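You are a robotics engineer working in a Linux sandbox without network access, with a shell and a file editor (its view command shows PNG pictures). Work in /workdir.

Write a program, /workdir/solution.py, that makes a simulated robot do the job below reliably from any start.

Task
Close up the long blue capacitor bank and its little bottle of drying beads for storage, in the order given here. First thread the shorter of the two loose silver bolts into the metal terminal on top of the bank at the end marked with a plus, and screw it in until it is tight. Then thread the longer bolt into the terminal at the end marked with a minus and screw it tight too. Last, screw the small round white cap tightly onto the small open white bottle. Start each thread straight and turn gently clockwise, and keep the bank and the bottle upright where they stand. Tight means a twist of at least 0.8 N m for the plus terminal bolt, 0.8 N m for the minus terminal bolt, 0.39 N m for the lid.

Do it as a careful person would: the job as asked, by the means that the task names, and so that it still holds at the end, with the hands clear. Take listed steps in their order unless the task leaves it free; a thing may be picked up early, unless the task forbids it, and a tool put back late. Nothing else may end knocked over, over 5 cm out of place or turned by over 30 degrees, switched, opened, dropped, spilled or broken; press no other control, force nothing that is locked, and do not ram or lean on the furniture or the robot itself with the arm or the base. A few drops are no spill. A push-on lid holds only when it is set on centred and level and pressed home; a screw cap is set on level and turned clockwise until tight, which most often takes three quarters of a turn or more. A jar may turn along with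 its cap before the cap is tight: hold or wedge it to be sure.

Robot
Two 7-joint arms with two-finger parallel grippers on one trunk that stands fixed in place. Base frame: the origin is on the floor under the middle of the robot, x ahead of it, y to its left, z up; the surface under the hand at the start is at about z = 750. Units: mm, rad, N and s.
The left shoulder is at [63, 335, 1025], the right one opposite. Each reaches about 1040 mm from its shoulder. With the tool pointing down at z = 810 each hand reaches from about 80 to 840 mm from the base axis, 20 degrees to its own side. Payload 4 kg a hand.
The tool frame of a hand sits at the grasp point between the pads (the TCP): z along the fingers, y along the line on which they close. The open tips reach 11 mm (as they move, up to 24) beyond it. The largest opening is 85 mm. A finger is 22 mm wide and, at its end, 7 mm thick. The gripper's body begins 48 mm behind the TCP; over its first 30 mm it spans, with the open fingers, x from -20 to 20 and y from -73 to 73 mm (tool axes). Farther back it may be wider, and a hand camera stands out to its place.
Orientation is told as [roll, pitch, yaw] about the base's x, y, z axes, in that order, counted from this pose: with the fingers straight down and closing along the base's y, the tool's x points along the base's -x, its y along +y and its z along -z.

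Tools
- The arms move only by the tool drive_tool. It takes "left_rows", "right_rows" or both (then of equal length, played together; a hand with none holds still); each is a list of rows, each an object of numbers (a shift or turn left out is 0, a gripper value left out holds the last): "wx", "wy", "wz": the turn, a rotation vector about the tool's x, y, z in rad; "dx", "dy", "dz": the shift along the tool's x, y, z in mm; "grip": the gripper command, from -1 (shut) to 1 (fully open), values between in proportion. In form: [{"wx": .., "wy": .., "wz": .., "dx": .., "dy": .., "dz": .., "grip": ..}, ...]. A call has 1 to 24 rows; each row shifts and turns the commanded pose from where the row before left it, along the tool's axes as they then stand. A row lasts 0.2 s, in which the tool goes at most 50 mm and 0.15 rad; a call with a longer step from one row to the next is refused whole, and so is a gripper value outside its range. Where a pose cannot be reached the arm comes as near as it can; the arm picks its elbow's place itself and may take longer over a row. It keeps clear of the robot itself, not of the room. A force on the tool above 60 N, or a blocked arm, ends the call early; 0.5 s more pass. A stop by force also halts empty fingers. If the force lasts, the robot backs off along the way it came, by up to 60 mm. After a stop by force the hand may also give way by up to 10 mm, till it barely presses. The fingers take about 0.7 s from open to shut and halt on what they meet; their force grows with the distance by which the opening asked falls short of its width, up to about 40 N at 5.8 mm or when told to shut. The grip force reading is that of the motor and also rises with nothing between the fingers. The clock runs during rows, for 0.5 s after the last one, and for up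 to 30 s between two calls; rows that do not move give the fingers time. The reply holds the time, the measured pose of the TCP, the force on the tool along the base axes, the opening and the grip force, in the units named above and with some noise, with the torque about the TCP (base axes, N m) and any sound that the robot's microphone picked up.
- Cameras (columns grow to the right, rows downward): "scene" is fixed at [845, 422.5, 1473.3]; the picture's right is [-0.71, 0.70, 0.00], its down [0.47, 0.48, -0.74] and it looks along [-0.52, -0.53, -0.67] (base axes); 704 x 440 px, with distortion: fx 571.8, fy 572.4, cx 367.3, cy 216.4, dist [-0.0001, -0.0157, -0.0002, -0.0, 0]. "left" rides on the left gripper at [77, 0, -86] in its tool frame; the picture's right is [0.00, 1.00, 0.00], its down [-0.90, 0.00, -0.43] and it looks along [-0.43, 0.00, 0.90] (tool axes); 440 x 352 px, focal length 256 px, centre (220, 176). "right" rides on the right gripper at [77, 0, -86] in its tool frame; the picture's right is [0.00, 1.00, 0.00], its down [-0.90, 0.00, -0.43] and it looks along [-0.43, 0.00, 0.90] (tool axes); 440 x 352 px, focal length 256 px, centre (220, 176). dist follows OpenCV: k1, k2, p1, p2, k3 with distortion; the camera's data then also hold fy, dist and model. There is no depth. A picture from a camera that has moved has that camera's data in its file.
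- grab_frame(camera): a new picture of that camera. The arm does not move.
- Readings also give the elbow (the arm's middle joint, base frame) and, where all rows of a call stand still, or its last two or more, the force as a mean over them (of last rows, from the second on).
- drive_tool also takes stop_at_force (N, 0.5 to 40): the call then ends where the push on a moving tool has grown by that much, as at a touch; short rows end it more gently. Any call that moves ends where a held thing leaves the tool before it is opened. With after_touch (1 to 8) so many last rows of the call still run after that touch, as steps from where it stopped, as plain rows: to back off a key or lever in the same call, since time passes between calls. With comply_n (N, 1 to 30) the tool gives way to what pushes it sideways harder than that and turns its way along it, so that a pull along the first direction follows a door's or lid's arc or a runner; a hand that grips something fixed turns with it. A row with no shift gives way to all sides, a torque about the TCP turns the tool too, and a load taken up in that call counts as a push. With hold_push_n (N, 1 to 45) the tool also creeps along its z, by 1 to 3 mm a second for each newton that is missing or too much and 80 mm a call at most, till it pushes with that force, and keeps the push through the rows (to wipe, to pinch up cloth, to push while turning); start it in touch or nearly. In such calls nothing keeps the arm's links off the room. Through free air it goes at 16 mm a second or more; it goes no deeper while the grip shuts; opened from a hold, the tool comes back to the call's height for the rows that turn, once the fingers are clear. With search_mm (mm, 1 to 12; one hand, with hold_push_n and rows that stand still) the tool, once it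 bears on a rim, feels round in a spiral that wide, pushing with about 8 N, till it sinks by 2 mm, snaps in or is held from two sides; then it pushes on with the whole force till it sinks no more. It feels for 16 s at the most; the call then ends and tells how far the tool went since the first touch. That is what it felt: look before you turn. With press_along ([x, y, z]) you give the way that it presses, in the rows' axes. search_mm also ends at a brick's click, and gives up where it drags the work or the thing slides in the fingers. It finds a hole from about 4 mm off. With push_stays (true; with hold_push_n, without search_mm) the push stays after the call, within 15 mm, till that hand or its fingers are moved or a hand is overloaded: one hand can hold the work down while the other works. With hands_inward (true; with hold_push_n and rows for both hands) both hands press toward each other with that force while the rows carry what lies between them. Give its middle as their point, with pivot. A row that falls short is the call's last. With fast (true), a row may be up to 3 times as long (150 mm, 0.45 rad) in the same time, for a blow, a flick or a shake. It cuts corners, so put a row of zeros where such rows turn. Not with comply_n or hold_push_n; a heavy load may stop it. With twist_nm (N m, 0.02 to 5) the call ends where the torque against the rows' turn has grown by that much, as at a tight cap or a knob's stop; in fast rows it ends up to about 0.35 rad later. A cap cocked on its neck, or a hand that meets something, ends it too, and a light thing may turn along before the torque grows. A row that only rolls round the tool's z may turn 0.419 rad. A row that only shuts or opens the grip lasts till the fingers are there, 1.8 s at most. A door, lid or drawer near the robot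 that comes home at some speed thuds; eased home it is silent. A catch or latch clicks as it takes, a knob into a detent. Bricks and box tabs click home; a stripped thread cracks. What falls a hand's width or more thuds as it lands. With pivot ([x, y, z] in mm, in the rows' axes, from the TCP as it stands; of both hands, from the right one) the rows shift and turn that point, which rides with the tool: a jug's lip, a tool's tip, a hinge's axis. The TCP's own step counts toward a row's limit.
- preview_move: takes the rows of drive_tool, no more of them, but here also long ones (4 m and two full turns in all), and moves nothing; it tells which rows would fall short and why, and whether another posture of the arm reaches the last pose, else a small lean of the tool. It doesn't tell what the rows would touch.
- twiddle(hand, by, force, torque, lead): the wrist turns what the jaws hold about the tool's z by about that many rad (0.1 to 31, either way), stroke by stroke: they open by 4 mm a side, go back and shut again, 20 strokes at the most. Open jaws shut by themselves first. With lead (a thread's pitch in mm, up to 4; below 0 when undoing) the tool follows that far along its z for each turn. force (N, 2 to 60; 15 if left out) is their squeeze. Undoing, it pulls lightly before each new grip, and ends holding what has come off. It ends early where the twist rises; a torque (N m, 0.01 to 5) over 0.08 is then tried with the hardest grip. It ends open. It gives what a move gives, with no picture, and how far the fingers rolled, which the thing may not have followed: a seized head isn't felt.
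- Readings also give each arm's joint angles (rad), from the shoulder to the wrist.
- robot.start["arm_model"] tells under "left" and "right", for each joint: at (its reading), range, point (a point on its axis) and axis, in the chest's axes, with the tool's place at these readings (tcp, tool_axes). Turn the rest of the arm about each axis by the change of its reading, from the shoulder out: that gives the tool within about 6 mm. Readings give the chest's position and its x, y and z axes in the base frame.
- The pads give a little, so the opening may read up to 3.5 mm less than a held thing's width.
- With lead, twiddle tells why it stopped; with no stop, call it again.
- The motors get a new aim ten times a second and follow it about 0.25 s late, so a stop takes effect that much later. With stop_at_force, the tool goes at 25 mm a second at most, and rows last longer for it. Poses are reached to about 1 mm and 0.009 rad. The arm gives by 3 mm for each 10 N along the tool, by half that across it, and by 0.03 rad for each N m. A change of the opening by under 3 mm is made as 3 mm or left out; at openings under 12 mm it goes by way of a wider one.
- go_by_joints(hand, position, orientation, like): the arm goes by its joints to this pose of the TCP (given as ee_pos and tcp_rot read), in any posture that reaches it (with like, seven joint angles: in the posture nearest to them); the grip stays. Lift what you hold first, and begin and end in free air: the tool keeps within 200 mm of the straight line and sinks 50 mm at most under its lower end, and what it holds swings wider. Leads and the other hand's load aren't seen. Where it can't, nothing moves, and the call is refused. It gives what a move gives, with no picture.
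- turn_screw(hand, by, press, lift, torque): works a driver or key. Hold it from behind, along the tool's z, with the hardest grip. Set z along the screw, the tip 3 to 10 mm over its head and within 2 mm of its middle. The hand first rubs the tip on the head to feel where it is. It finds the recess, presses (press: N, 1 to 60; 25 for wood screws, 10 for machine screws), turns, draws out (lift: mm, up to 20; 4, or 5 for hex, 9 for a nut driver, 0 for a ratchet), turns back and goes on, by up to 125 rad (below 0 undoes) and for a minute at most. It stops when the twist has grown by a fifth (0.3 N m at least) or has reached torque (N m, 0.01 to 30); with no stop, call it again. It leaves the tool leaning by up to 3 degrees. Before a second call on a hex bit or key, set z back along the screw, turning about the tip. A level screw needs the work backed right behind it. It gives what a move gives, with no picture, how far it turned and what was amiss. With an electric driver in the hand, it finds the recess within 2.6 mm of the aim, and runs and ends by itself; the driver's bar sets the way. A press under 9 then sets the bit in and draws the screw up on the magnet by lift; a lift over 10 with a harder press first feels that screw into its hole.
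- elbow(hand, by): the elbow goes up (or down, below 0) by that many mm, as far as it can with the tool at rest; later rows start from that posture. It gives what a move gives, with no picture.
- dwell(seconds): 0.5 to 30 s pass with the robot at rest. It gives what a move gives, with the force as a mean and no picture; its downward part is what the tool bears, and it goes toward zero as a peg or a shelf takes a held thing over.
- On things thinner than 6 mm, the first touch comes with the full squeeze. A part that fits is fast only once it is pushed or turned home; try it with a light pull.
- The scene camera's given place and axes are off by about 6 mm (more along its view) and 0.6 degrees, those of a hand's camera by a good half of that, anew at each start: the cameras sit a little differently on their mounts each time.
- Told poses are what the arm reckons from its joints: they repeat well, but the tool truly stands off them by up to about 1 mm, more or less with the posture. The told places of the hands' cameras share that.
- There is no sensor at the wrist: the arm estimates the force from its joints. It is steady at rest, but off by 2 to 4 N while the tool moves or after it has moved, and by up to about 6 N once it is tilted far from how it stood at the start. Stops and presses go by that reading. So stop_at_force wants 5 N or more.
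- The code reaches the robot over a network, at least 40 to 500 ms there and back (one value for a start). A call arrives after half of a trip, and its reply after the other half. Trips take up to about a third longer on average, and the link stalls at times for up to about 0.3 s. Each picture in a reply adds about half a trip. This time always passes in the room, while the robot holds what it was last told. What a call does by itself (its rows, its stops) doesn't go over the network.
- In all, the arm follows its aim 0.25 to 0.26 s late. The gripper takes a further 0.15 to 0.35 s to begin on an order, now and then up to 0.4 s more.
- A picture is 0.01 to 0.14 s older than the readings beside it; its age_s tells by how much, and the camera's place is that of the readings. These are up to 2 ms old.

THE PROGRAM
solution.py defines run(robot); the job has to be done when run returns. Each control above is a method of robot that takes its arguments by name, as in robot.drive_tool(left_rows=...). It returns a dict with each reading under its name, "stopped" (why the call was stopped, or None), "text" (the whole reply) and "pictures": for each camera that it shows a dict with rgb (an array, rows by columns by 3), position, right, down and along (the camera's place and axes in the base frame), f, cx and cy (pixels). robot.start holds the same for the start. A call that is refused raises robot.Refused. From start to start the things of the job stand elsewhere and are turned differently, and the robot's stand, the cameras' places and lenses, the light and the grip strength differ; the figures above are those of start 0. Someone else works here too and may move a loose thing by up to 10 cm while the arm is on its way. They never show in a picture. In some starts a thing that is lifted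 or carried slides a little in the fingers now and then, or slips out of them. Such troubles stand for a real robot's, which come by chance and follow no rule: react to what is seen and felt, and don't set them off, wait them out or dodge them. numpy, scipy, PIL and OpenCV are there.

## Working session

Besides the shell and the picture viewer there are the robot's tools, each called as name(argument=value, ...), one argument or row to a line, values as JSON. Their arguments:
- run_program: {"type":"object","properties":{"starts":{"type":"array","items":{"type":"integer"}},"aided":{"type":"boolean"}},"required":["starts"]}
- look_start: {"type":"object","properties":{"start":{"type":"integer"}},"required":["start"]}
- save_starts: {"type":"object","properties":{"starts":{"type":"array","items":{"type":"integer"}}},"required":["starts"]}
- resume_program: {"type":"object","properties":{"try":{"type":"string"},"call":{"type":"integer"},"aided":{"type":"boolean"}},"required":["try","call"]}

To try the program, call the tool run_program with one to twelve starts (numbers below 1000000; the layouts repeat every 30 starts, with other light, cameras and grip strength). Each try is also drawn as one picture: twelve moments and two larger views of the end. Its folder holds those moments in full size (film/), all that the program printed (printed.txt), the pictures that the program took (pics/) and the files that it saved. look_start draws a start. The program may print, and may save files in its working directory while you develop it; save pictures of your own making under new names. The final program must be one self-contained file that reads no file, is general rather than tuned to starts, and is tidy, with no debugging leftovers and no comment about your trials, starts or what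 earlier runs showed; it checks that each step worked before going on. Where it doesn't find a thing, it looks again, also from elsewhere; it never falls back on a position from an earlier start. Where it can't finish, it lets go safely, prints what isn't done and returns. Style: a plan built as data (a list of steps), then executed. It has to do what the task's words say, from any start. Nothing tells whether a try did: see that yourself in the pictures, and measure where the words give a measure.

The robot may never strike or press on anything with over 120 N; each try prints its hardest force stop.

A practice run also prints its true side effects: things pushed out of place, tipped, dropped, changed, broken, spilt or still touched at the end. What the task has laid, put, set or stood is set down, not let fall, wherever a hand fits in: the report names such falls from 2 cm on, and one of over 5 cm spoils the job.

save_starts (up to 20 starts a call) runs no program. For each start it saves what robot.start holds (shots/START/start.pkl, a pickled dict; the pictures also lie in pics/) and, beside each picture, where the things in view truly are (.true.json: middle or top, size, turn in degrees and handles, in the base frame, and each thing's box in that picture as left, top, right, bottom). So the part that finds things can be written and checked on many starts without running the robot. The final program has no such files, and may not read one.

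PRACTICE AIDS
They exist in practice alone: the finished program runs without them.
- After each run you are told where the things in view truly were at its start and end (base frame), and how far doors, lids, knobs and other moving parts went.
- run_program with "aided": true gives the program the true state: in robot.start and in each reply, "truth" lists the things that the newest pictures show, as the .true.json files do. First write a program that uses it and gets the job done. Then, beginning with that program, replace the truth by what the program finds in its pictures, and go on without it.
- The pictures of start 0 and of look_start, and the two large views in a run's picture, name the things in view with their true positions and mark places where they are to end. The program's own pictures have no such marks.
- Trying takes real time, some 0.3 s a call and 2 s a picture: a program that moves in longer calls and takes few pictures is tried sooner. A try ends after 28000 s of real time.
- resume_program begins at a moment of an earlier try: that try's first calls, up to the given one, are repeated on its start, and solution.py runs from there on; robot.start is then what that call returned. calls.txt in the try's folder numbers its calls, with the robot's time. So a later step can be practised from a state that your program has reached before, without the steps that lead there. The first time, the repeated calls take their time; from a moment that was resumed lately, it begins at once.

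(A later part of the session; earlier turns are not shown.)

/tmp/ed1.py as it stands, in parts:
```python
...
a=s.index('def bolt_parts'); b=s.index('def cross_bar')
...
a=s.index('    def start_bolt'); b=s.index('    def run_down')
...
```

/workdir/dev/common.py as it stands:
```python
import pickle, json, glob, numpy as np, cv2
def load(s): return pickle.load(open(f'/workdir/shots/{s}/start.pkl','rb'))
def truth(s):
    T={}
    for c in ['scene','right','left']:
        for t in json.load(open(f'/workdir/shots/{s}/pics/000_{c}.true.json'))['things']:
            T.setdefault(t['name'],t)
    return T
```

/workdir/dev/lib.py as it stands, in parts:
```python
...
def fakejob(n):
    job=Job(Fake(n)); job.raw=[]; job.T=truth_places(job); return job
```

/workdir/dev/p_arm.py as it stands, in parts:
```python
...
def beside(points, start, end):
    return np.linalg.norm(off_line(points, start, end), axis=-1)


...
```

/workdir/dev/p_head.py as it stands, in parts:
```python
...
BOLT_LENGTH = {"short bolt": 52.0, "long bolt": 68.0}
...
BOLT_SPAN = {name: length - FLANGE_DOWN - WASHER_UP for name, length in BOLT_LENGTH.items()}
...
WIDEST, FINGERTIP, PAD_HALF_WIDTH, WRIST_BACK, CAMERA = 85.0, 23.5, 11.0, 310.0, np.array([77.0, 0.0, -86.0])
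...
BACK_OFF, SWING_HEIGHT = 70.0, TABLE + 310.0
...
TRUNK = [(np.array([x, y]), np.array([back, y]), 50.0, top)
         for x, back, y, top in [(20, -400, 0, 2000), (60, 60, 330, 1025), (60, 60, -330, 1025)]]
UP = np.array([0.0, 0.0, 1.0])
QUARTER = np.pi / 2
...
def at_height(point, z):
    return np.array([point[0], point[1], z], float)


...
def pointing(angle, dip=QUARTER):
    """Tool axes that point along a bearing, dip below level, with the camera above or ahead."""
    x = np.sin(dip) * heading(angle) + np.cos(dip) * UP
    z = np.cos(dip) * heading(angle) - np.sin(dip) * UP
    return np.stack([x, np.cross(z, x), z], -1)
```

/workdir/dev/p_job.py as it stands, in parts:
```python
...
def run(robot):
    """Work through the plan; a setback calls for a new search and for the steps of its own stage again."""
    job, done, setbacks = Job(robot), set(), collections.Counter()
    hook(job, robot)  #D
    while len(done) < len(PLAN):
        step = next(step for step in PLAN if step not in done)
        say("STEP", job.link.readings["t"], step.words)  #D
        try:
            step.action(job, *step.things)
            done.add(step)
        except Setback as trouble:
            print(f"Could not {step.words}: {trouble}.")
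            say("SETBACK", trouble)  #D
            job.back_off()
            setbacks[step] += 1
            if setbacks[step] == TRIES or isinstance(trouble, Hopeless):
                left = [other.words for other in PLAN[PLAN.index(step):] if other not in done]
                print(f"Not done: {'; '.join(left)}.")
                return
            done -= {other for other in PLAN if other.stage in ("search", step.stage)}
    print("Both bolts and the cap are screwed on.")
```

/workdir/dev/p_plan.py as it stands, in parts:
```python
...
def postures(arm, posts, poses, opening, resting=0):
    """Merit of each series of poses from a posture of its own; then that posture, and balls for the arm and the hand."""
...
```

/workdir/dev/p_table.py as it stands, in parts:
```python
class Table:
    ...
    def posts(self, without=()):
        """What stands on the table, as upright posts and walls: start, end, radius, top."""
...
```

resume_program(
  try="076_start350",
  call=576,
  aided=true,
)

```text
start 350: the program ran to its end; ended at 1593 s after 3 calls; force stops 0; side effects: minus bolt tipped; picture: runs/077_start350/film.png
truly, at the start (base frame, mm): supercapacitor bank middle [574.0, -140.0, 821.0], turned -98.0 degrees; silica gel bottle middle [377.0, 322.0, 782.0], turned -8.0 degrees; plus terminal bolt middle [430.0, -180.0, 776.0], turned 90.0 degrees; plus terminal washer middle [430.0, -180.0, 758.0], slid to -0.2 (shut 0.0, open 27.0); minus terminal bolt middle [430.0, -20.0, 784.0], turned 90.0 degrees; minus terminal nut middle [430.0, -20.0, 765.0], turned to 90.0 degrees (shut 0.0, open 12470.0); minus terminal washer middle [430.0, -20.0, 758.0], slid to -0.2 (shut 0.0, open 43.0); lid middle [420.0, 120.0, 756.0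], turned 90.0 degrees
truly, at the end (base frame, mm): supercapacitor bank middle [573.0, -139.0, 821.0], turned -99.0 degrees; silica gel bottle middle [377.0, 322.0, 782.0], turned -8.0 degrees; plus terminal bolt middle [598.0, 18.0, 911.0], turned -124.0 degrees; plus terminal nut middle [598.0, 18.0, 900.0], turned to 90.0 degrees (shut 0.0, open 7862.0); plus terminal washer middle [598.0, 18.0, 894.0], slid to -0.1 (shut 0.0, open 27.0); minus terminal washer middle [437.0, -103.0, 764.0], slid to -0.1 (shut 0.0, open 43.0); minus terminal nut middle [441.0, -109.0, 763.0], turned to 88.7 degrees (shut 0.0, open 12470.0); minus terminal bolt middle [451.0, -125.0, 761.0], turned 63.0 degrees; pen pot middle [645.0, 570.0, 799.0], turned 90.0 degrees; lid middle [420.0, 120.0, 756.0], turned 90.0 degrees; insulating tape middle [670.0, 150.0, 759.0], turned 90.0 degrees; steel parts dish middle [700.0, 345.0, 771.0], turned 90.0 degrees; yellow duster middle [802.0, 537.0, 751.0], its own corners [[905.0, 437.0, 751.0], [904.0, 634.0, 751.0], [705.0, 634.0, 751.0], [707.0, 437.0, 752.0]], 100% lying open
truly, parts that move: plus terminal washer slides from 0 (shut) to 27 (open) mm: -0.2 at the start, -0.2 to 0 on the way, -0.1 at the end; minus terminal nut turns from 0 (shut) to 12470 (open) degrees: 90 at the start, 88.7 to 90 on the way, 88.7 at the end; minus terminal washer slides from 0 (shut) to 43 (open) mm: -0.2 at the start, -0.2 to 0 on the way, -0.1 at the end; disc case lid turns from 0 (shut) to 175 (open) degrees: -0 at the start, -0 to -0 on the way, -0 at the end; black probe-end clip lever turns from 0 (shut) to 38 (open) degrees: 3.1 at the start, 3.1 to 3.1 on the way, 3.1 at the end; multimeter range dial turns from 0 (shut) to 180 (open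) degrees: 54 at the start, 54 to 54 on the way, 54 at the end; red probe-end clip lever turns from 0 (shut) to 38 (open) degrees: 3.4 at the start, 3.4 to 3.4 on the way, 3.4 at the end; plus terminal nut turns from 0 (shut) to 7862 (open) degrees: 90 at the start, 90 to 90 on the way, 90 at the end
None
left_ee_pos [480.1, 586.7, 1059.9]
left_tcp_rot [-0.0, 0.0, -2.6]
left_contact_force [-0.6, 1.2, -0.1]
left_wrist_torque [-0.09, -0.11, 0.05]
left_opening 80.5
left_grasp_force 0.2
left_joint angles [-0.55, 0.44, -0.0, 1.25, 0.0, 1.45, 0.01]
left_elbow [210.1, 428.0, 1406.1]
right_ee_pos [472.5, -85.7, 1060.4]
right_tcp_rot [-0.0, -0.0, 0.37]
right_contact_force [-0.1, 0.3, 0.7]
right_wrist_torque [-0.09, 0.0, -0.1]
right_opening 0.0
right_grasp_force 26.1
right_joint angles [-0.03, 0.61, -1.08, 1.27, 0.54, 1.56, 2.55]
right_elbow [296.9, -346.9, 1372.0]
scene [{'name': 'minus terminal bolt', 'centre': [451.0, -125.0, 761.0], 'size': [18.0, 18.0, 68.0], 'yaw': 63.0, 'tilt': 95, 'foot_top_z': [748.0, 775.0]}]
left [{'name': 'minus terminal bolt', 'centre': [451.0, -125.0, 761.0], 'size': [18.0, 18.0, 68.0], 'yaw': 63.0, 'tilt': 95, 'foot_top_z': [748.0, 775.0]}]
right [{'name': 'minus terminal bolt', 'centre': [451.0, -125.0, 761.0], 'size': [18.0, 18.0, 68.0], 'yaw': 63.0, 'tilt': 95, 'foot_top_z': [748.0, 775.0]}]
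```

resume_program(
  try="076_start350",
  call=577,
  aided=true,
)

```text
start 350: the program ran to its end; ended at 1607 s after 3 calls; force stops 0; side effects: minus bolt tipped; picture: runs/078_start350/film.png
truly, at the start (base frame, mm): supercapacitor bank middle [574.0, -140.0, 821.0], turned -98.0 degrees; silica gel bottle middle [377.0, 322.0, 782.0], turned -8.0 degrees; plus terminal bolt middle [430.0, -180.0, 776.0], turned 90.0 degrees; plus terminal washer middle [430.0, -180.0, 758.0], slid to -0.2 (shut 0.0, open 27.0); minus terminal bolt middle [430.0, -20.0, 784.0], turned 90.0 degrees; minus terminal nut middle [430.0, -20.0, 765.0], turned to 90.0 degrees (shut 0.0, open 12470.0); minus terminal washer middle [430.0, -20.0, 758.0], slid to -0.2 (shut 0.0, open 43.0); lid middle [420.0, 120.0, 756.0], turned 90.0 degrees
truly, at the end (base frame, mm): supercapacitor bank middle [573.0, -139.0, 821.0], turned -99.0 degrees; silica gel bottle middle [377.0, 322.0, 782.0], turned -8.0 degrees; plus terminal bolt middle [598.0, 18.0, 911.0], turned -124.0 degrees; plus terminal nut middle [598.0, 18.0, 900.0], turned to 90.0 degrees (shut 0.0, open 7862.0); plus terminal washer middle [598.0, 18.0, 894.0], slid to -0.1 (shut 0.0, open 27.0); pen pot middle [645.0, 570.0, 799.0], turned 90.0 degrees; minus terminal washer middle [437.0, -103.0, 764.0], slid to -0.1 (shut 0.0, open 43.0); minus terminal nut middle [441.0, -109.0, 763.0], turned to 88.7 degrees (shut 0.0, open 12470.0); lid middle [420.0, 120.0, 756.0], turned 90.0 degrees; minus terminal bolt middle [451.0, -125.0, 761.0], turned 63.0 degrees; insulating tape middle [670.0, 150.0, 759.0], turned 90.0 degrees; steel parts dish middle [700.0, 345.0, 771.0],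 turned 90.0 degrees; yellow duster middle [802.0, 537.0, 751.0], its own corners [[905.0, 437.0, 751.0], [904.0, 634.0, 751.0], [705.0, 634.0, 751.0], [707.0, 437.0, 752.0]], 100% lying open
truly, parts that move: plus terminal washer slides from 0 (shut) to 27 (open) mm: -0.2 at the start, -0.2 to -0.1 on the way, -0.1 at the end; minus terminal nut turns from 0 (shut) to 12470 (open) degrees: 90 at the start, 88.7 to 90 on the way, 88.7 at the end; minus terminal washer slides from 0 (shut) to 43 (open) mm: -0.2 at the start, -0.2 to -0.1 on the way, -0.1 at the end; plus terminal nut turns from 0 (shut) to 7862 (open) degrees: 90 at the start, 90 to 90 on the way, 90 at the end
None
left_ee_pos [480.1, 586.6, 1059.8]
left_tcp_rot [-0.0, 0.0, -2.6]
left_contact_force [-0.5, 0.9, -0.6]
left_wrist_torque [0.03, -0.05, 0.04]
left_opening 80.5
left_grasp_force 0.2
left_joint angles [-0.55, 0.44, -0.0, 1.25, 0.0, 1.45, 0.01]
left_elbow [210.1, 428.0, 1406.1]
right_ee_pos [389.6, 4.7, 1060.2]
right_tcp_rot [-0.0, 0.0, 2.62]
right_contact_force [0.6, -0.4, -1.2]
right_wrist_torque [0.04, -0.01, -0.16]
right_opening 0.0
right_grasp_force 26.1
right_joint angles [0.21, 0.58, -1.06, 1.3, 0.5, 1.53, -1.74]
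right_elbow [283.9, -291.9, 1379.0]
scene [{'name': 'minus terminal bolt', 'centre': [451.0, -125.0, 761.0], 'size': [18.0, 18.0, 68.0], 'yaw': 63.0, 'tilt': 95, 'foot_top_z': [748.0, 775.0]}]
left [{'name': 'minus terminal bolt', 'centre': [451.0, -125.0, 761.0], 'size': [18.0, 18.0, 68.0], 'yaw': 63.0, 'tilt': 95, 'foot_top_z': [748.0, 775.0]}]
right [{'name': 'minus terminal bolt', 'centre': [451.0, -125.0, 761.0], 'size': [18.0, 18.0, 68.0], 'yaw': 63.0, 'tilt': 95, 'foot_top_z': [748.0, 775.0]}]
```

```bash
cd /workdir/runs; for d in 0[3-7]*; do if grep -q "left the tool\|slipped" $d/printed.txt 2>/dev/null; then echo "== $d: $(grep -o "Could not [a-z ]*:.*\(left the tool\|slipped\)" $d/printed.txt | sed 's/Could not //; s/: the .* hand was stopped in/:/; s/(.*hand)//; s/ the held thing left the tool//; s/ into the .* terminal//' | tr '\n' '|' | cut -c1-330) => $(tail -1 $d/printed.txt | cut -c1-50)"; fi; done; ls -d 0[3-7]* | wc -l
```

```text
== 035_start90: pick up the short bolt: row 4 :|thread the short bolt: row 13 :| => Not done: screw the cap tight.
== 035_start91: thread the short bolt: row 17 :| => Not done: screw the cap tight.
== 048_start230: thread the short bolt: the short bolt slipped| => Not done: find the short bolt; note what else is o
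== 048_start231: thread the long bolt: the long bolt slipped| => Both bolts and the cap are screwed on.
== 048_start233: thread the short bolt: the short bolt slipped| => Not done: find the short bolt; note what else is o
== 048_start234: thread the long bolt: the long bolt slipped| => Not done: find the long bolt; find the short bolt;
== 048_start235: thread the short bolt: the short bolt slipped| => Both bolts and the cap are screwed on.
== 049_start230: thread the short bolt: the short bolt slipped|thread the long bolt: the long bolt slipped| => Not done: find the cap; find the bank; find the bo
== 049_start233: thread the short bolt: the short bolt slipped|thread the long bolt: the long bolt slipped| => Both bolts and the cap are screwed on.
== 049_start234: thread the short bolt: the short bolt slipped|thread the long bolt: the long bolt slipped| => Both bolts and the cap are screwed on.
== 049_start236: thread the short bolt: the short bolt slipped|thread the long bolt: the long bolt slipped| => Both bolts and the cap are screwed on.
== 049_start238: thread the short bolt: the short bolt slipped|thread the long bolt: row 9 :|thread the long bolt: row 5 :|stand the long bolt up if it lies: the long bolt slipped| => Not done: find the long bolt; find the short bolt;
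== 051_start253:  => <run_path>.Setback: the right hand was stopped in 
== 052_start270: thread the short bolt: the short bolt slipped|stand the short bolt up if it lies: the short bolt slipped|stand the short bolt up if it lies: row 5 :| => Not done: find the short bolt; note what else is o
== 052_start272: thread the short bolt: row 6 :| => Not done: find the long bolt; find the short bolt;
== 052_start274: thread the short bolt: the short bolt slipped| => Not done: pick up the short bolt; thread the short
== 052_start275: thread the long bolt: the long bolt slipped| => Both bolts and the cap are screwed on.
== 052_start279: thread the short bolt: the short bolt slipped|thread the long bolt: the long bolt slipped| => Both bolts and the cap are screwed on.
== 052_start282: thread the short bolt: the short bolt slipped|thread the long bolt: the long bolt slipped| => Both bolts and the cap are screwed on.
== 052_start291: thread the short bolt: row 5 :|stand the short bolt up if it lies: the short bolt slipped|stand the short bolt up if it lies: row 4 :| => Not done: find the short bolt; note what else is o
== 053_start238: thread the short bolt: row 5 :|thread the long bolt: the long bolt slipped| => Both bolts and the cap are screwed on.
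== 053_start253: thread the short bolt: row 13 :|stand the short bolt up if it lies: row 22 :| => Not done: stand the short bolt up if it lies; stan
== 053_start270: thread the short bolt: row 8 :|thread the long bolt: the long bolt slipped|stand the long bolt up if it lies: row 17 :| => Both bolts and the cap are screwed on.
== 053_start272: thread the short bolt: row 15 :| => Not done: find the short bolt; note what else is o
== 053_start274: thread the short bolt: the short bolt slipped|thread the long bolt: the long bolt slipped| => Not done: find the long bolt; find the short bolt;
== 053_start291: thread the short bolt: the short bolt slipped|thread the long bolt: row 6 :| => Not done: stand the long bolt up if it lies; pick 
== 054_start253: thread the short bolt: row 19 :|thread the short bolt: row 8 :| => Not done: find the short bolt; note what else is o
== 054_start272: thread the short bolt: the short bolt slipped|stand the short bolt up if it lies: row 3 :|stand the short bolt up if it lies: row 7 :|thread the long bolt: the long bolt slipped| => Not done: find the long bolt; find the short bolt;
== 054_start274: thread the short bolt: the short bolt slipped|thread the long bolt: the long bolt slipped| => Both bolts and the cap are screwed on.
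== 054_start286: thread the short bolt: the short bolt slipped|thread the long bolt: the long bolt slipped| => Both bolts and the cap are screwed on.
== 054_start291: thread the short bolt: row 1 :| => Not done: find the short bolt; note what else is o
== 054_start293: thread the short bolt: the short bolt slipped|thread the long bolt: the long bolt slipped| => Both bolts and the cap are screwed on.
== 055_start328: thread the long bolt: row 7 :|stand the long bolt up if it lies: row 5 :|stand the long bolt up if it lies: row 9 :|stand the long bolt up if it lies: row 3 :| => Both bolts and the cap are screwed on.
== 055_start329: thread the short bolt: row 9 :|stand the short bolt up if it lies: the short bolt slipped| => Both bolts and the cap are screwed on.
== 057_start339: thread the short bolt: row 7 :|stand the short bolt up if it lies: the short bolt slipped|stand the short bolt up if it lies: the short bolt slipped|stand the short bolt up if it lies: the short bolt slipped|stand the short bolt up if it lies: row 16 :| => Not done: find the short bolt; note what else is o
== 058_start333: thread the short bolt: row 6 :| => Both bolts and the cap are screwed on.
== 061_start322:  => <run_path>.Setback: the right hand was stopped in 
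== 076_start349: set the cap on the bottle: row 4 :| => Both bolts and the cap are screwed on.
== 076_start350: thread the long bolt: row 6 :|stand the long bolt up if it lies: the long bolt slipped| => Not done: find the long bolt; find the short bolt;
== 076_start351: thread the long bolt: row 4 :| => Both bolts and the cap are screwed on.
210
```

```bash
cd /workdir/dev; sed -n 1,77p p_table.py; sed -n 160,228p p_table.py; sed -n 58,99p p_head.py; grep -l "lying\|stand_bolt" e*.py
```

```text
class Table:
    """What is known of the things on the table, and how the arms get about among them and look at them."""

    def __init__(self, robot):
        self.link = Link(robot)
        self.arms = Arm(self.link, "left"), Arm(self.link, "right")
        self.places, self.mounted, self.homes, self.lost, self.lying = {}, {}, {}, {}, {}
        self.clutter, self.pictures, self.first_bare, self.surveys, self.bottle_lie = [], [], None, 0, 0.0

    def other(self, arm):
        return self.arms[arm is self.arms[0]]

    def posts(self, without=()):
        """What stands on the table, as upright posts and walls: start, end, radius, top."""
        sizes = {name: (WASHER_RADIUS, length - WASHER_UP) for name, length in BOLT_LENGTH.items()}
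        sizes.update(cap=(CAP_RADIUS, 0.0), bottle=(BOTTLE_AXES[0], 10.0))
        places = {**self.places, **{name: self.places[base] + WASHER_UP * UP for name, base in self.mounted.items()}}
        posts = [(places[name], places[name], radius, places[name][2] + rise)
                 for name, (radius, rise) in sizes.items() if name in places and name not in without]
        if "plus" in places:
            unseen = max(BOLT_LENGTH.get(name, 0.0) for name in ["bank", *self.lost])
            posts.append((places["plus"], places["minus"], BANK_RADIUS, TERMINAL_Z + unseen))
        return posts + ([] if "clutter" in without else [(point, point, 8.0, TABLE + 110) for point in self.clutter])

    def floor(self, start, end):
        """The lowest TCP height at which an empty upright hand passes from start to end."""
        path = np.linspace(start, end, 20)
        tops = [top for a, b, radius, top in self.posts() if beside(path, a, b).min() < radius + 110]
        return max(tops + [TABLE + 70 if "plus" in self.places else TERMINAL_Z]) + FINGERTIP + 12

    def travel(self, arm, position, axes, **options):
        """Up, across and down."""
        height = self.floor(arm.position, position) + arm.hanging
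        if arm.position[2] < height - 3:
            arm.move(at_height(arm.position, height))
        if position[2] < height - 3:
            arm.move(at_height(position, height), axes)
        arm.move(position, axes, **options)

    def park(self, arm):
        if apart(arm.position, arm.berth[0]) > 20:
            with contextlib.suppress(OutOfReach):
                self.travel(arm, *arm.berth)
            arm.swing_upright(*arm.berth)

    def views(self):
        return [View(picture, arm.camera_error) for arm, picture in self.pictures]

    def look(self, arm):
        """A new view past wide open fingers, kept for the search for things."""
        if arm.opening < WIDEST - 5:
            arm.grip(WIDEST)
        view = arm.view()
        self.pictures.append((arm, view.picture))
        return view

    def look_closely(self, point, slant, arm=None, low=False):
        """Two views of point from either side. Near the bank they run along its wall; low ones are taken from beside it."""
        arm = arm or min(self.arms, key=lambda arm: apart(arm.shoulder, point))
        self.park(self.other(arm))
        away, views = off_line(point, self.places["plus"], self.places["minus"]), []
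        angle = bearing(away) if BANK_RADIUS < np.linalg.norm(away) < 160 else arm.facing(point) + 0.5 * np.sin(self.surveys - 1)
        beside_wall = at_height(point + max(0, BANK_RADIUS + 100 - np.linalg.norm(away)) * heading(angle), TABLE + 130)
        for side in (-1, 1):
            axes = pointing(angle + side * QUARTER)
            for above in [beside_wall] * low + [at_height(point, self.floor(point, point) + 25)]:
                place = above + (slant * (above[2] - CAMERA[2] - point[2]) - CAMERA[0]) * axes[:, 0]
                place += min(0, FARTHEST_LOOK - apart(place, arm.shoulder)) * heading(arm.facing(place))
                if arm.ease(place, axes) and clearance(hand_balls(place, axes, WIDEST), self.posts() + TRUNK) > 15:
                    break
            with contextlib.suppress(OutOfReach):
                self.travel(arm, place, axes)
            views.append(self.look(arm))
        return views

        if score > 0.35:
            self.places["bottle"], self.bottle_lie = mouth, lie
        return score > 0.35

    def look_where_lost(self, name):
        """Take pictures on both sides of where a thing left the fingers."""
        if name in self.lost:
            across = np.cross(UP, unit(self.places["plus"] - self.places["minus"]))
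            for side in (-70, 70):
                self.look_closely(at_height(self.lost[name], TABLE) + side * across, SLANT)

    def bolt_spots(self, views, bolt):
        """Whether it would stand there, and the points to try for a bolt: upright on the table and, once work has begun, otherwise."""
        def ranked(points, z, search):
            found = [bolt_match(views, at_height(point, z), BOLT_LENGTH[bolt], search=search)[:2] for point in points]
            return distinct([match for match in found if match[0] > 0.11], 12)

        yield True, ranked(spots(views, "bolt"), TABLE, 8)
        if self.homes:
            yield False, fresh_spots(self.first_bare, views, self.lost.get(bolt, self.homes[bolt]))
            yield True, ranked(np.linspace(self.places["plus"], self.places["minus"], 8), BANK_TOP, 25)

    def vacant(self, foot):
        """Whether a loose bolt may be at foot: not where something else is known to be."""
        if any(apart(foot, start) < 25 for start, end, _, _ in self.posts(["clutter"]) if start is end):
            return False
        from_wall = beside(foot, self.places["plus"], self.places["minus"]) - BANK_RADIUS
        if from_wall < 40:
            return from_wall > -3 or foot[2] > TABLE
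        return not self.homes or self.first_bare[table_cells(foot, 15)].mean() > 0.4

    def find_bolt(self, bolt):
        """Find a bolt by its outline."""
        if bolt in self.mounted:
            return
        self.places.pop(bolt, None)
        self.look_where_lost(bolt)
        for upright, feet in self.bolt_spots(self.views(), bolt):
            if any(self.bolt_at(bolt, foot, upright) for foot in list(filter(self.vacant, feet))[:4]):
                return
        raise Setback(f"the {bolt} is not to be seen")

    def bolt_at(self, bolt, foot, upright):
        """Look from close by whether this bolt, not the one of the other length, is at foot; if so, note where and how."""
        views = self.look_closely(foot, SLANT) if upright else self.look_closely(foot, STEEP, low=True)
        matches = {name: bolt_match(views, foot, length, upright, 8 if upright else 45) for name, length in BOLT_LENGTH.items()}
        say("  " + bolt, upright, foot, {k: round(float(v[0]), 2) for k, v in matches.items()})  #D
        score, foot, axis = matches.pop(bolt)
        least = max(0.22 if upright and foot[2] < BANK_TOP else 0.27, matches.popitem()[1][0] + (0.08 if upright else 0.03))
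        if score < least or score < 0.35 and not self.vacant(foot):
            return False
        if upright and np.mean([fit_outline(view, foot + WASHER_UP * UP, 3, WASHER_RADIUS)[1] for view in views]) < 0.3:
            return False
        self.places[bolt], self.lying[bolt] = foot + WASHER_UP * UP, axis
        self.lost.pop(bolt, None)
        if upright:
            del self.lying[bolt]
        return True

    def find_clutter(self):
        """Note where other things stand and, the first time, where the bolts do and where the table is bare but for them."""
        if not self.homes:
            self.homes = {bolt: self.places[bolt] for bolt in BOLT_LENGTH}
            self.first_bare = np.any([bare_table(self.views())[1], *(table_cells(home, 50) for home in self.homes.values())], 0)
        points = other_things(self.views(), self.places.get("cap", self.places["bottle"]))
        for start, end, radius, _ in self.posts(["clutter"]):
            points = points[beside(points, start, end) > radius + 42]
        self.clutter = list(points)
        say("  clutter", len(points), {k: v.round(1).tolist() for k, v in self.places.items()})  #D


def heading(angle):
    angle = np.asarray(angle, float)
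    return np.stack([np.cos(angle), np.sin(angle), 0 * angle], -1)


def bearing(vector):
    return np.arctan2(vector[..., 1], vector[..., 0])


def at_height(point, z):
    return np.array([point[0], point[1], z], float)


def apart(a, b):
    return np.hypot(a[0] - b[0], a[1] - b[1])


def wrap(angle):
    return (angle + np.pi) % (2 * np.pi) - np.pi


def ramp(value, zero, one):
    return np.clip((value - zero) / (one - zero), 0, 1)


def unit(vector):
    return vector / np.linalg.norm(vector)


def rigid(matrix):
    u, _, vt = np.linalg.svd(np.array(matrix, float))
    return u @ vt


def pointing(angle, dip=QUARTER):
    """Tool axes that point along a bearing, dip below level, with the camera above or ahead."""
    x = np.sin(dip) * heading(angle) + np.cos(dip) * UP
    z = np.cos(dip) * heading(angle) - np.sin(dip) * UP
    return np.stack([x, np.cross(z, x), z], -1)
```

```bash
cd /workdir/dev; grep -l "bolt_moves\|best_way" *.py; cat lib.py | head -20; for f in $(grep -l "bolt_moves\|best_way" t*.py | tail -2); do echo "--- $f"; cat $f; done; grep -l "drop" e*.py; cat e48.py; cat ed.py
```

```text
p_job.py
t33.py
t46.py
t50.py
import sys; sys.path.insert(0,'/workdir/dev')
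from common import *
for _f in 'p_head p_see p_fit p_find p_arm p_plan p_table p_job d_truth'.split(): exec(compile(open(f'/workdir/dev/{_f}.py').read(),_f+'.py','exec'))
class Fake:
    def __init__(s,n): s.start=load(n); s.start['truth']=list(truth(n).values())
def fakejob(n):
    job=Job(Fake(n)); job.raw=[]; job.T=truth_places(job); return job
--- t46.py
from lib import *
import time
rng=np.random.default_rng(1); C=collections.Counter()
for n in [0,2,13,5,9,21,22,24,1,7]:
    j=fakejob(n); j.homes={b:j.places[b] for b in BOLT_LENGTH}; out=[]
    for k in range(4):
        b=list(BOLT_LENGTH)[k%2]; P,M=j.places['plus'],j.places['minus']; side=np.r_[unit(off_line(j.homes[b],P,M)),0]*(1 if k<3 else -1)
        p=P+rng.uniform()*(M-P)+side*(31+rng.uniform(14,60)); old=j.places[b]
        j.places[b]=at_height(p,759.3); j.lying[b]=bolt_postures(BOLT_LENGTH[b],False)[1][rng.integers(120)]
        t=time.time(); m=0; d=None if m else j.best_way(b,j.bolt_pulls)[0]
        out.append((int(beside(p,P,M)-31),float('%.2g'%m),d if d is None else float('%.2g'%d),int(time.time()-t))); j.places[b]=old
    print(n,out,flush=True)
--- t50.py
from lib import *
import time
def old(self, bolt, arm, posts):
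    middle, away = at_height(self.places[bolt], TABLE + 10), off_line(self.places[bolt], self.places["plus"], self.places["minus"])
    for aside, dip in itertools.product((0.0, -0.6, 0.6), (0.75, 1.0, 1.25)):
        angle, pull = bearing(away) + aside, max(BANK_RADIUS + 95 - np.linalg.norm(away), 20)
        start, end = (slanted_reach(arm, posts, point, [-3, 0, FINGERTIP - 3], angle + np.pi, dip, 80.0)
                      for point in (middle, middle + pull * heading(angle)))
        yield np.cos(aside) * start.merit * end.merit, arm, start, end
for k in (0,2,3,5,8,11):
  job=fakejob(k); job.first_bare=np.ones((609,609),bool)
  u=unit(job.places['plus']-job.places['minus']); n=np.cross(UP,u); n*=-np.sign(n[0])
  for f in (0.15,0.5,0.85):
    mid=(job.places['plus']*f+job.places['minus']*(1-f))
    job.places['short bolt']=at_height(mid+50*n,759.3); job.lying['short bolt']=u
    m,arm,a,b=job.best_way('short bolt',job.bolt_pulls); m2=job.best_way('short bolt',functools.partial(old,job))[0]; print(k,f,round(m,2),round(m2,2),arm.name,a.point.round(),b.point.round())
e41.py

_start=Job.start_bolt; _done=set()
def _spill(self,bolt,term):
    """practice: lay the bolt down on purpose, by opening the slanted hand just over the table"""
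    if bolt not in _done and bolt not in self.mounted:
        _done.add(bolt); arm=self.carrier(); rng=np.random.default_rng(int(abs(self.places['plus'][0])*10)+len(bolt))
        home=self.homes[bolt]
        for _ in range(2000):
            p=home+np.r_[rng.uniform(-40,120),rng.uniform(-150,150),0]
            ax=pointing(arm.facing(p)+rng.uniform(-2.5,2.5),np.arcsin(-arm.axes[2,2]))@turn(np.array([0,rng.choice([-1,1])*0.45,0]))
            if clearance(np.array([[*p,70]]),self.posts(),False)>0 and clearance(hand_balls(p+20*UP-ax@arm.load.centre,ax,60),self.posts()+TRUNK,False)>30 and p[0]>300: break
        with contextlib.suppress(OutOfReach): self.travel(arm,p+150*UP-ax@arm.load.centre,ax); arm.move(p+20*UP-ax@arm.load.centre,ax,step=20,stop_at_force=12)
        arm.grip(60); arm.rise(60); arm.grip(0); say('LAID',p); tr(self,arm.name,term+' terminal bolt'); arm.check_load()
    _start(self,bolt,term)
PLAN[:]=[s._replace(action=_spill) if s.action is _start else s for s in PLAN]
PLAN[:]=[s for s in PLAN if s.stage!='cap' and s.action not in (Job.tighten_bolt,)]
def edit(name, *pairs):
    s=open(name).read()
    for a,b in pairs:
        assert s.count(a)==1,(name,a,s.count(a))
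        s=s.replace(a,b)
    open(name,'w').write(s)
```

```bash
cd /workdir/dev; nproc; cat > t60.py <<'E'
from lib import *
import time,sys
def centre_of(bolt,slant,tilt):
    dip=slant+tilt
    return [4, 0, FINGERTIP - 7 * (1 - np.sin(slant)) / np.cos(slant)] - BOLT_SPAN[bolt] * UP @ pointing(0.0, dip),dip
def low(arm,posts,held,p0,p1,b0,b1,d0,d1):
    def pose(s,lift):
        axes=pointing(b0+s*(b1-b0),d0+s*(d1-d0)); return p0+s*(p1-p0)+lift*UP-axes@held,axes
    (a,A),(z,Z)=pose(0,0),pose(1,0)
    poses=[(a+(SWING_HEIGHT-a[0,2])*UP,A),(a-40*A[...,2],A),(a,A)]+[pose(s,15) for s in (.2,.4,.6,.8)]+[(z,Z),(z-40*Z[...,2],Z)]
    return postures(arm,posts,poses,36.)[0]
for n in map(int,sys.argv[1:]):
    j=fakejob(n)
    for bolt in BOLT_LENGTH:
        if bolt=='long bolt': j.mounted['short bolt']='plus'; del j.places['short bolt']
        home=j.places[bolt]; posts=j.posts([bolt])+TRUNK; t=time.time()
        B=np.arange(24)*np.pi/12; Y=np.array([-1.5,-1,-.5,0,.5,1,1.5])
        b0=np.repeat(B,len(Y)*4); b1=b0+np.resize(Y,len(b0))
        best=np.zeros(24); best0=np.zeros(24)
        for arm in j.arms:
            for slant in (0.62,0.42):
                held,dip=centre_of(bolt,slant,-0.1)
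                m=low(arm,posts,held,at_height(home,764),home,b0,b1,QUARTER+slant,dip).reshape(24,-1)
                best=np.maximum(best,m.max(1)); best0=np.maximum(best0,m[:,3::7].max(1))
        f=lambda v:''.join('.' if x<0.005 else str(min(9,int(x*10))) for x in v)
        print(n,bolt[:4],home[:2],int(beside(home,j.places['plus'],j.places['minus'])-31),f(best),f(best0),int(time.time()-t),flush=True)
E
for g in "0 1 2" "3 5 7" "9 13 21" "22 24 20"; do OMP_NUM_THREADS=1 python t60.py $g > /tmp/t60_${g// /_}.txt 2>&1 & done; wait; cat /tmp/t60_*.txt
```

```text
2
0 shor [ 380. -130.] 171 ...043.6957411.0.001130. .....1..95........001... 7
0 long [380.  30.] 133 .....46012697409.15240.. .....4..0........11.2... 6
1 shor [ 380. -130.] 49 ........................ ........................ 6
1 long [380.  30.] 41 ........................ ........................ 6
2 shor [ 430. -130.] 49 ........................ ........................ 6
2 long [430.  30.] 88 .....39433.0766901...... .....3...........1...... 6
22 shor [ 330. -180.] 36 ........................ ........................ 6
22 long [330. -20.] 50 ........................ ........................ 6
24 shor [ 430. -230.] 152 ..0556.9979997..24453... .....6.1........2.003... 7
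24 long [430. -70.] 204 0.162.3776999997233254.. ...6...1......462..25... 6
20 shor [ 430. -180.] 106 ....62.78953040.2300.... ....12...........200.... 6
20 long [430. -20.] 128 ...30.54358899985361.... ...3...0.......252.1.... 7
3 shor [ 430. -180.] 169 ..2883.79989982.231370.. ....12.27........3017... 6
3 long [430. -20.] 208 .1.90.544599999953615.1. .1.9...1......2952.15... 6
5 shor [ 330. -180.] 59 ........................ ........................ 6
5 long [330. -20.] 119 .....01...012294.01..... .....0.........3........ 6
7 shor [ 380. -230.] 23 ........................ ........................ 6
7 long [380. -70.] 74 ..00.....6663........... ........................ 7
9 shor [ 330. -180.] 156 ....33.1542000....0200.. ........4.........0..... 6
9 long [330. -20.] 148 ...0.01.4.141044.02.2... .....0.........0....2... 6
13 shor [ 380. -280.] 71 ........................ ........................ 7
13 long [ 380. -120.] 26 ........................ ........................ 6
21 shor [ 380. -130.] 148 .....3.495741....00013.. .....1..93........001... 6
21 long [380.  30.] 88 ......60126802.1..521... ........0...........0... 6
```

```bash
cd /workdir/dev; diff <(cat p_job.py p_plan.py p_arm.py) <(cat bak8/p_job.py bak8/p_plan.py bak8/p_arm.py) && echo unchanged; grep -n "def table_cells" -A8 p_find.py p_see.py; grep -n "def bare_table" -A22 p_find.py p_see.py | cut -d- -f3-; sed -n 198,260p p_job.py; cat final.sh
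```

```text
unchanged
p_find.py:163:def table_cells(point, radius):
p_find.py-164-    """Which points of that patch lie near point."""
p_find.py-165-    x, y, _ = MAP_MIDDLE - point
p_find.py-166-    return np.hypot(*np.meshgrid(MAP_SPAN + x, MAP_SPAN + y)) < radius
p_find.py-167-
p_find.py-168-
p_find.py-169-def fresh_spots(was_free, views, near):
p_find.py-170-    """Points of the table that were bare and are no longer; first those with bare table all round and close to near."""
p_find.py-171-    patch, free, seen = bare_table(views)
p_find.py:148:def bare_table(views):
    """A patch of the table; then which of its points some view shows bare, and which are in sight at all."""
    free = seen = np.zeros((len(MAP_SPAN),) * 2, np.uint8)
    for view in views:
        patch = Patch(view, MAP_MIDDLE, MAP_SPAN[-1], MAP_SPAN[1] - MAP_SPAN[0])
        near = patch.seen & (np.linalg.norm(patch.points - view.place, axis=-1) < 620)
        calm = near & (patch.mean(patch.busy, 5) < 0.25) & patch.plain()
        if calm.sum() > 100:
            shade = np.log((cv2.blur(patch.rgb, (3, 3)) + 8) / (np.median(patch.rgb[calm], 0) + 8))
            alike = calm & (abs(shade - shade[..., 1:2]).max(-1) < 0.22) & (shade[..., 1] > -0.9)
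            free = free | cv2.morphologyEx(alike.astype(np.uint8), cv2.MORPH_OPEN, np.ones((7, 7)))
            seen = seen | near
    return patch, free, seen


def table_cells(point, radius):
    """Which points of that patch lie near point."""
    x, y, _ = MAP_MIDDLE - point
    return np.hypot(*np.meshgrid(MAP_SPAN + x, MAP_SPAN + y)) < radius


def fresh_spots(was_free, views, near):
    """Points of the table that were bare and are no longer; first those with bare table all round and close to near."""
    def start_bolt(self, bolt, terminal):
        """Stand the bolt on its hole, make sure by touch and sight that it is straight, and turn it until it catches."""
        if bolt in self.mounted:
            return
        arm, hole = self.carrier(), self.places[terminal]
        load = arm.load
        for attempt, offset in enumerate([0 * UP] * 6 + ring(2.2)):
            angle, axes, stroke = self.bolt_stroke(arm, hole)
            self.travel(arm, hole + (arm.hanging + 12) * UP - 35 * heading(angle) - FINGERTIP * axes[:, 2], axes, within=1.5)
            view = arm.view()
            self.places[terminal] = hole = sight(view, "terminal", hole, 14, TERMINAL_RADIUS)
            tr(self, arm.name, terminal + " terminal bolt")  #D
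            if attempt and load.allow_for(held_swing(arm, view, heading(angle)), axes):
                continue
            arm.move(hole + offset + (WASHER_UP + 15) * UP - axes @ load.centre, axes, within=0.7, stop_at_force=10)
            touched = arm.feel_down(29, force=7)
            slid = (arm.position + axes @ load.centre - hole)[2] - WASHER_UP
            st(arm, f"  touch slid {slid:.1f}")  #D
            load.centre = load.centre - touched * slid * UP @ axes
            tr(self, arm.name, terminal + " terminal bolt")  #D
            if touched and np.linalg.norm(held_swing(arm, arm.view(), heading(angle))) < 0.1:
                turned = arm.turn_about(hole + offset, stroke, hold_push_n=6, press_along=(-UP @ arm.axes).tolist())
                if self.thread_holds(arm):
                    arm.let_go()
                    self.mounted[bolt], self.to_turn[bolt] = terminal, 2 * np.pi * THREAD_TURNS - turned
                    return
            arm.rise(4)
        raise Setback("the thread did not catch")

    def thread_holds(self, arm):
        """Pull lightly on the held bolt: it has caught if it resists rather than rises."""
        height = arm.position[2]
        st(arm, "  turned")  #D
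        arm.drive([row(UP @ arm.axes)] * 9 + [{}])
        st(arm, "  pulled")  #D
        arm.check_load()
        if arm.position[2] - height + 0.25 * arm.read("contact_force")[2] > 2.5:
            return False
        arm.drive([row(-5 * UP @ arm.axes), {}])
        return True

    def run_down(self, bolt, terminal):
        """Turn a started bolt by its flange, stroke by stroke, for the length of its thread."""
        _, arm, lean = max(self.bolt_leans(bolt, terminal), key=by_score)
        hole = self.places[terminal]
        axes = pointing(arm.facing(hole) + lean.stroke / 2, lean.dip)
        position = hole + (BOLT_LENGTH[bolt] - THREAD_DEPTH - FLANGE_DOWN) * UP + (7 - FINGERTIP) * axes[:, 2]
        say("  lean", arm.name, np.degrees(lean.dip))  #D
        self.park(self.other(arm))
        arm.grip(31)
        self.travel(arm, position + 28 * UP, axes, within=1.0)
        arm.move(position, axes, step=5, stop_at_force=10)
        while self.to_turn[bolt] > 0.1:
            stroke = min(lean.stroke, self.to_turn[bolt])
            arm.move(position, axes, within=0.7)
            arm.take(bolt, 2 * FLANGE_RADIUS)
            turned = arm.turn_about(hole, stroke, PITCH * stroke / (2 * np.pi))
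            self.to_turn[bolt] = 0.0 if turned < stroke / 4 else self.to_turn[bolt] - turned
            st(arm, f"  stroke tw {arm.twist(hole):.2f} {yaws(self, arm)[:3]}")  #D
            arm.grip(31)
        arm.rise(35)
        self.places[terminal] = at_height(sight(arm.view(), "washer", at_height(hole, SEAT_Z), 9, WASHER_RADIUS), TERMINAL_Z)

#!/bin/bash
cd /workdir/dev; cat p_head.py p_see.py p_fit.py p_find.py p_arm.py p_plan.py p_table.py p_job.py | grep -v '#D$' | python -c "
import sys,re
t=sys.stdin.read()
t=re.sub(r'\n+(?=(class |def |@dataclasses))', '\n\n\n', t).replace('@dataclasses.dataclass\n\n\n','@dataclasses.dataclass\n')
t=re.sub(r'(\n    [^\n]*)\n+(?=[A-Z][A-Za-z_]+ = )(?=BODY_BALLS|KINDS|Reach|Step)', r'\1\n\n\n', t)
open('../solution.py','w').write(t)"
python - <<'P'
import ast,collections,re
t=open('/workdir/solution.py').read(); tree=ast.parse(t)
loads=collections.Counter(n.id for n in ast.walk(tree) if isinstance(n,ast.Name) and isinstance(n.ctx,ast.Load))
attrs=collections.Counter(n.attr for n in ast.walk(tree) if isinstance(n,ast.Attribute) and isinstance(n.ctx,ast.Load))
import builtins
defs=set(dir(builtins))
for n in ast.walk(tree):
    if isinstance(n,(ast.FunctionDef,ast.ClassDef)):
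        defs.add(n.name)
        if not loads[n.name] and not attrs[n.name] and n.name not in('run','__init__'): print('unused def',n.name)
    if isinstance(n,ast.arg): defs.add(n.arg)
    if isinstance(n,ast.Name) and isinstance(n.ctx,ast.Store):
        defs.add(n.id)
        if not loads[n.id] and n.id!='_': print('unused name',n.id)
    if isinstance(n,ast.alias):
        defs.add(n.asname or n.name)
        if not loads[n.asname or n.name]: print('unused import',n.name)
    if isinstance(n,ast.ExceptHandler): defs.add(n.name)
print('undefined',set(loads)-defs)
for f in ast.walk(tree):
    if isinstance(f,ast.FunctionDef):
        l={n.id for n in ast.walk(f) if isinstance(n,ast.Name) and isinstance(n.ctx,ast.Load)}
        s={n.id for n in ast.walk(f) if isinstance(n,ast.Name) and isinstance(n.ctx,ast.Store)}|{a.arg for a in f.args.args}
        if s-l-{'_','self'}: print('unused local',f.name,s-l-{'_','self'})
print(len(t.split('\n')),'lines; longest',max(map(len,t.split('\n'))), 'over 130:',sum(len(l)>130 for l in t.split('\n')))
P
```

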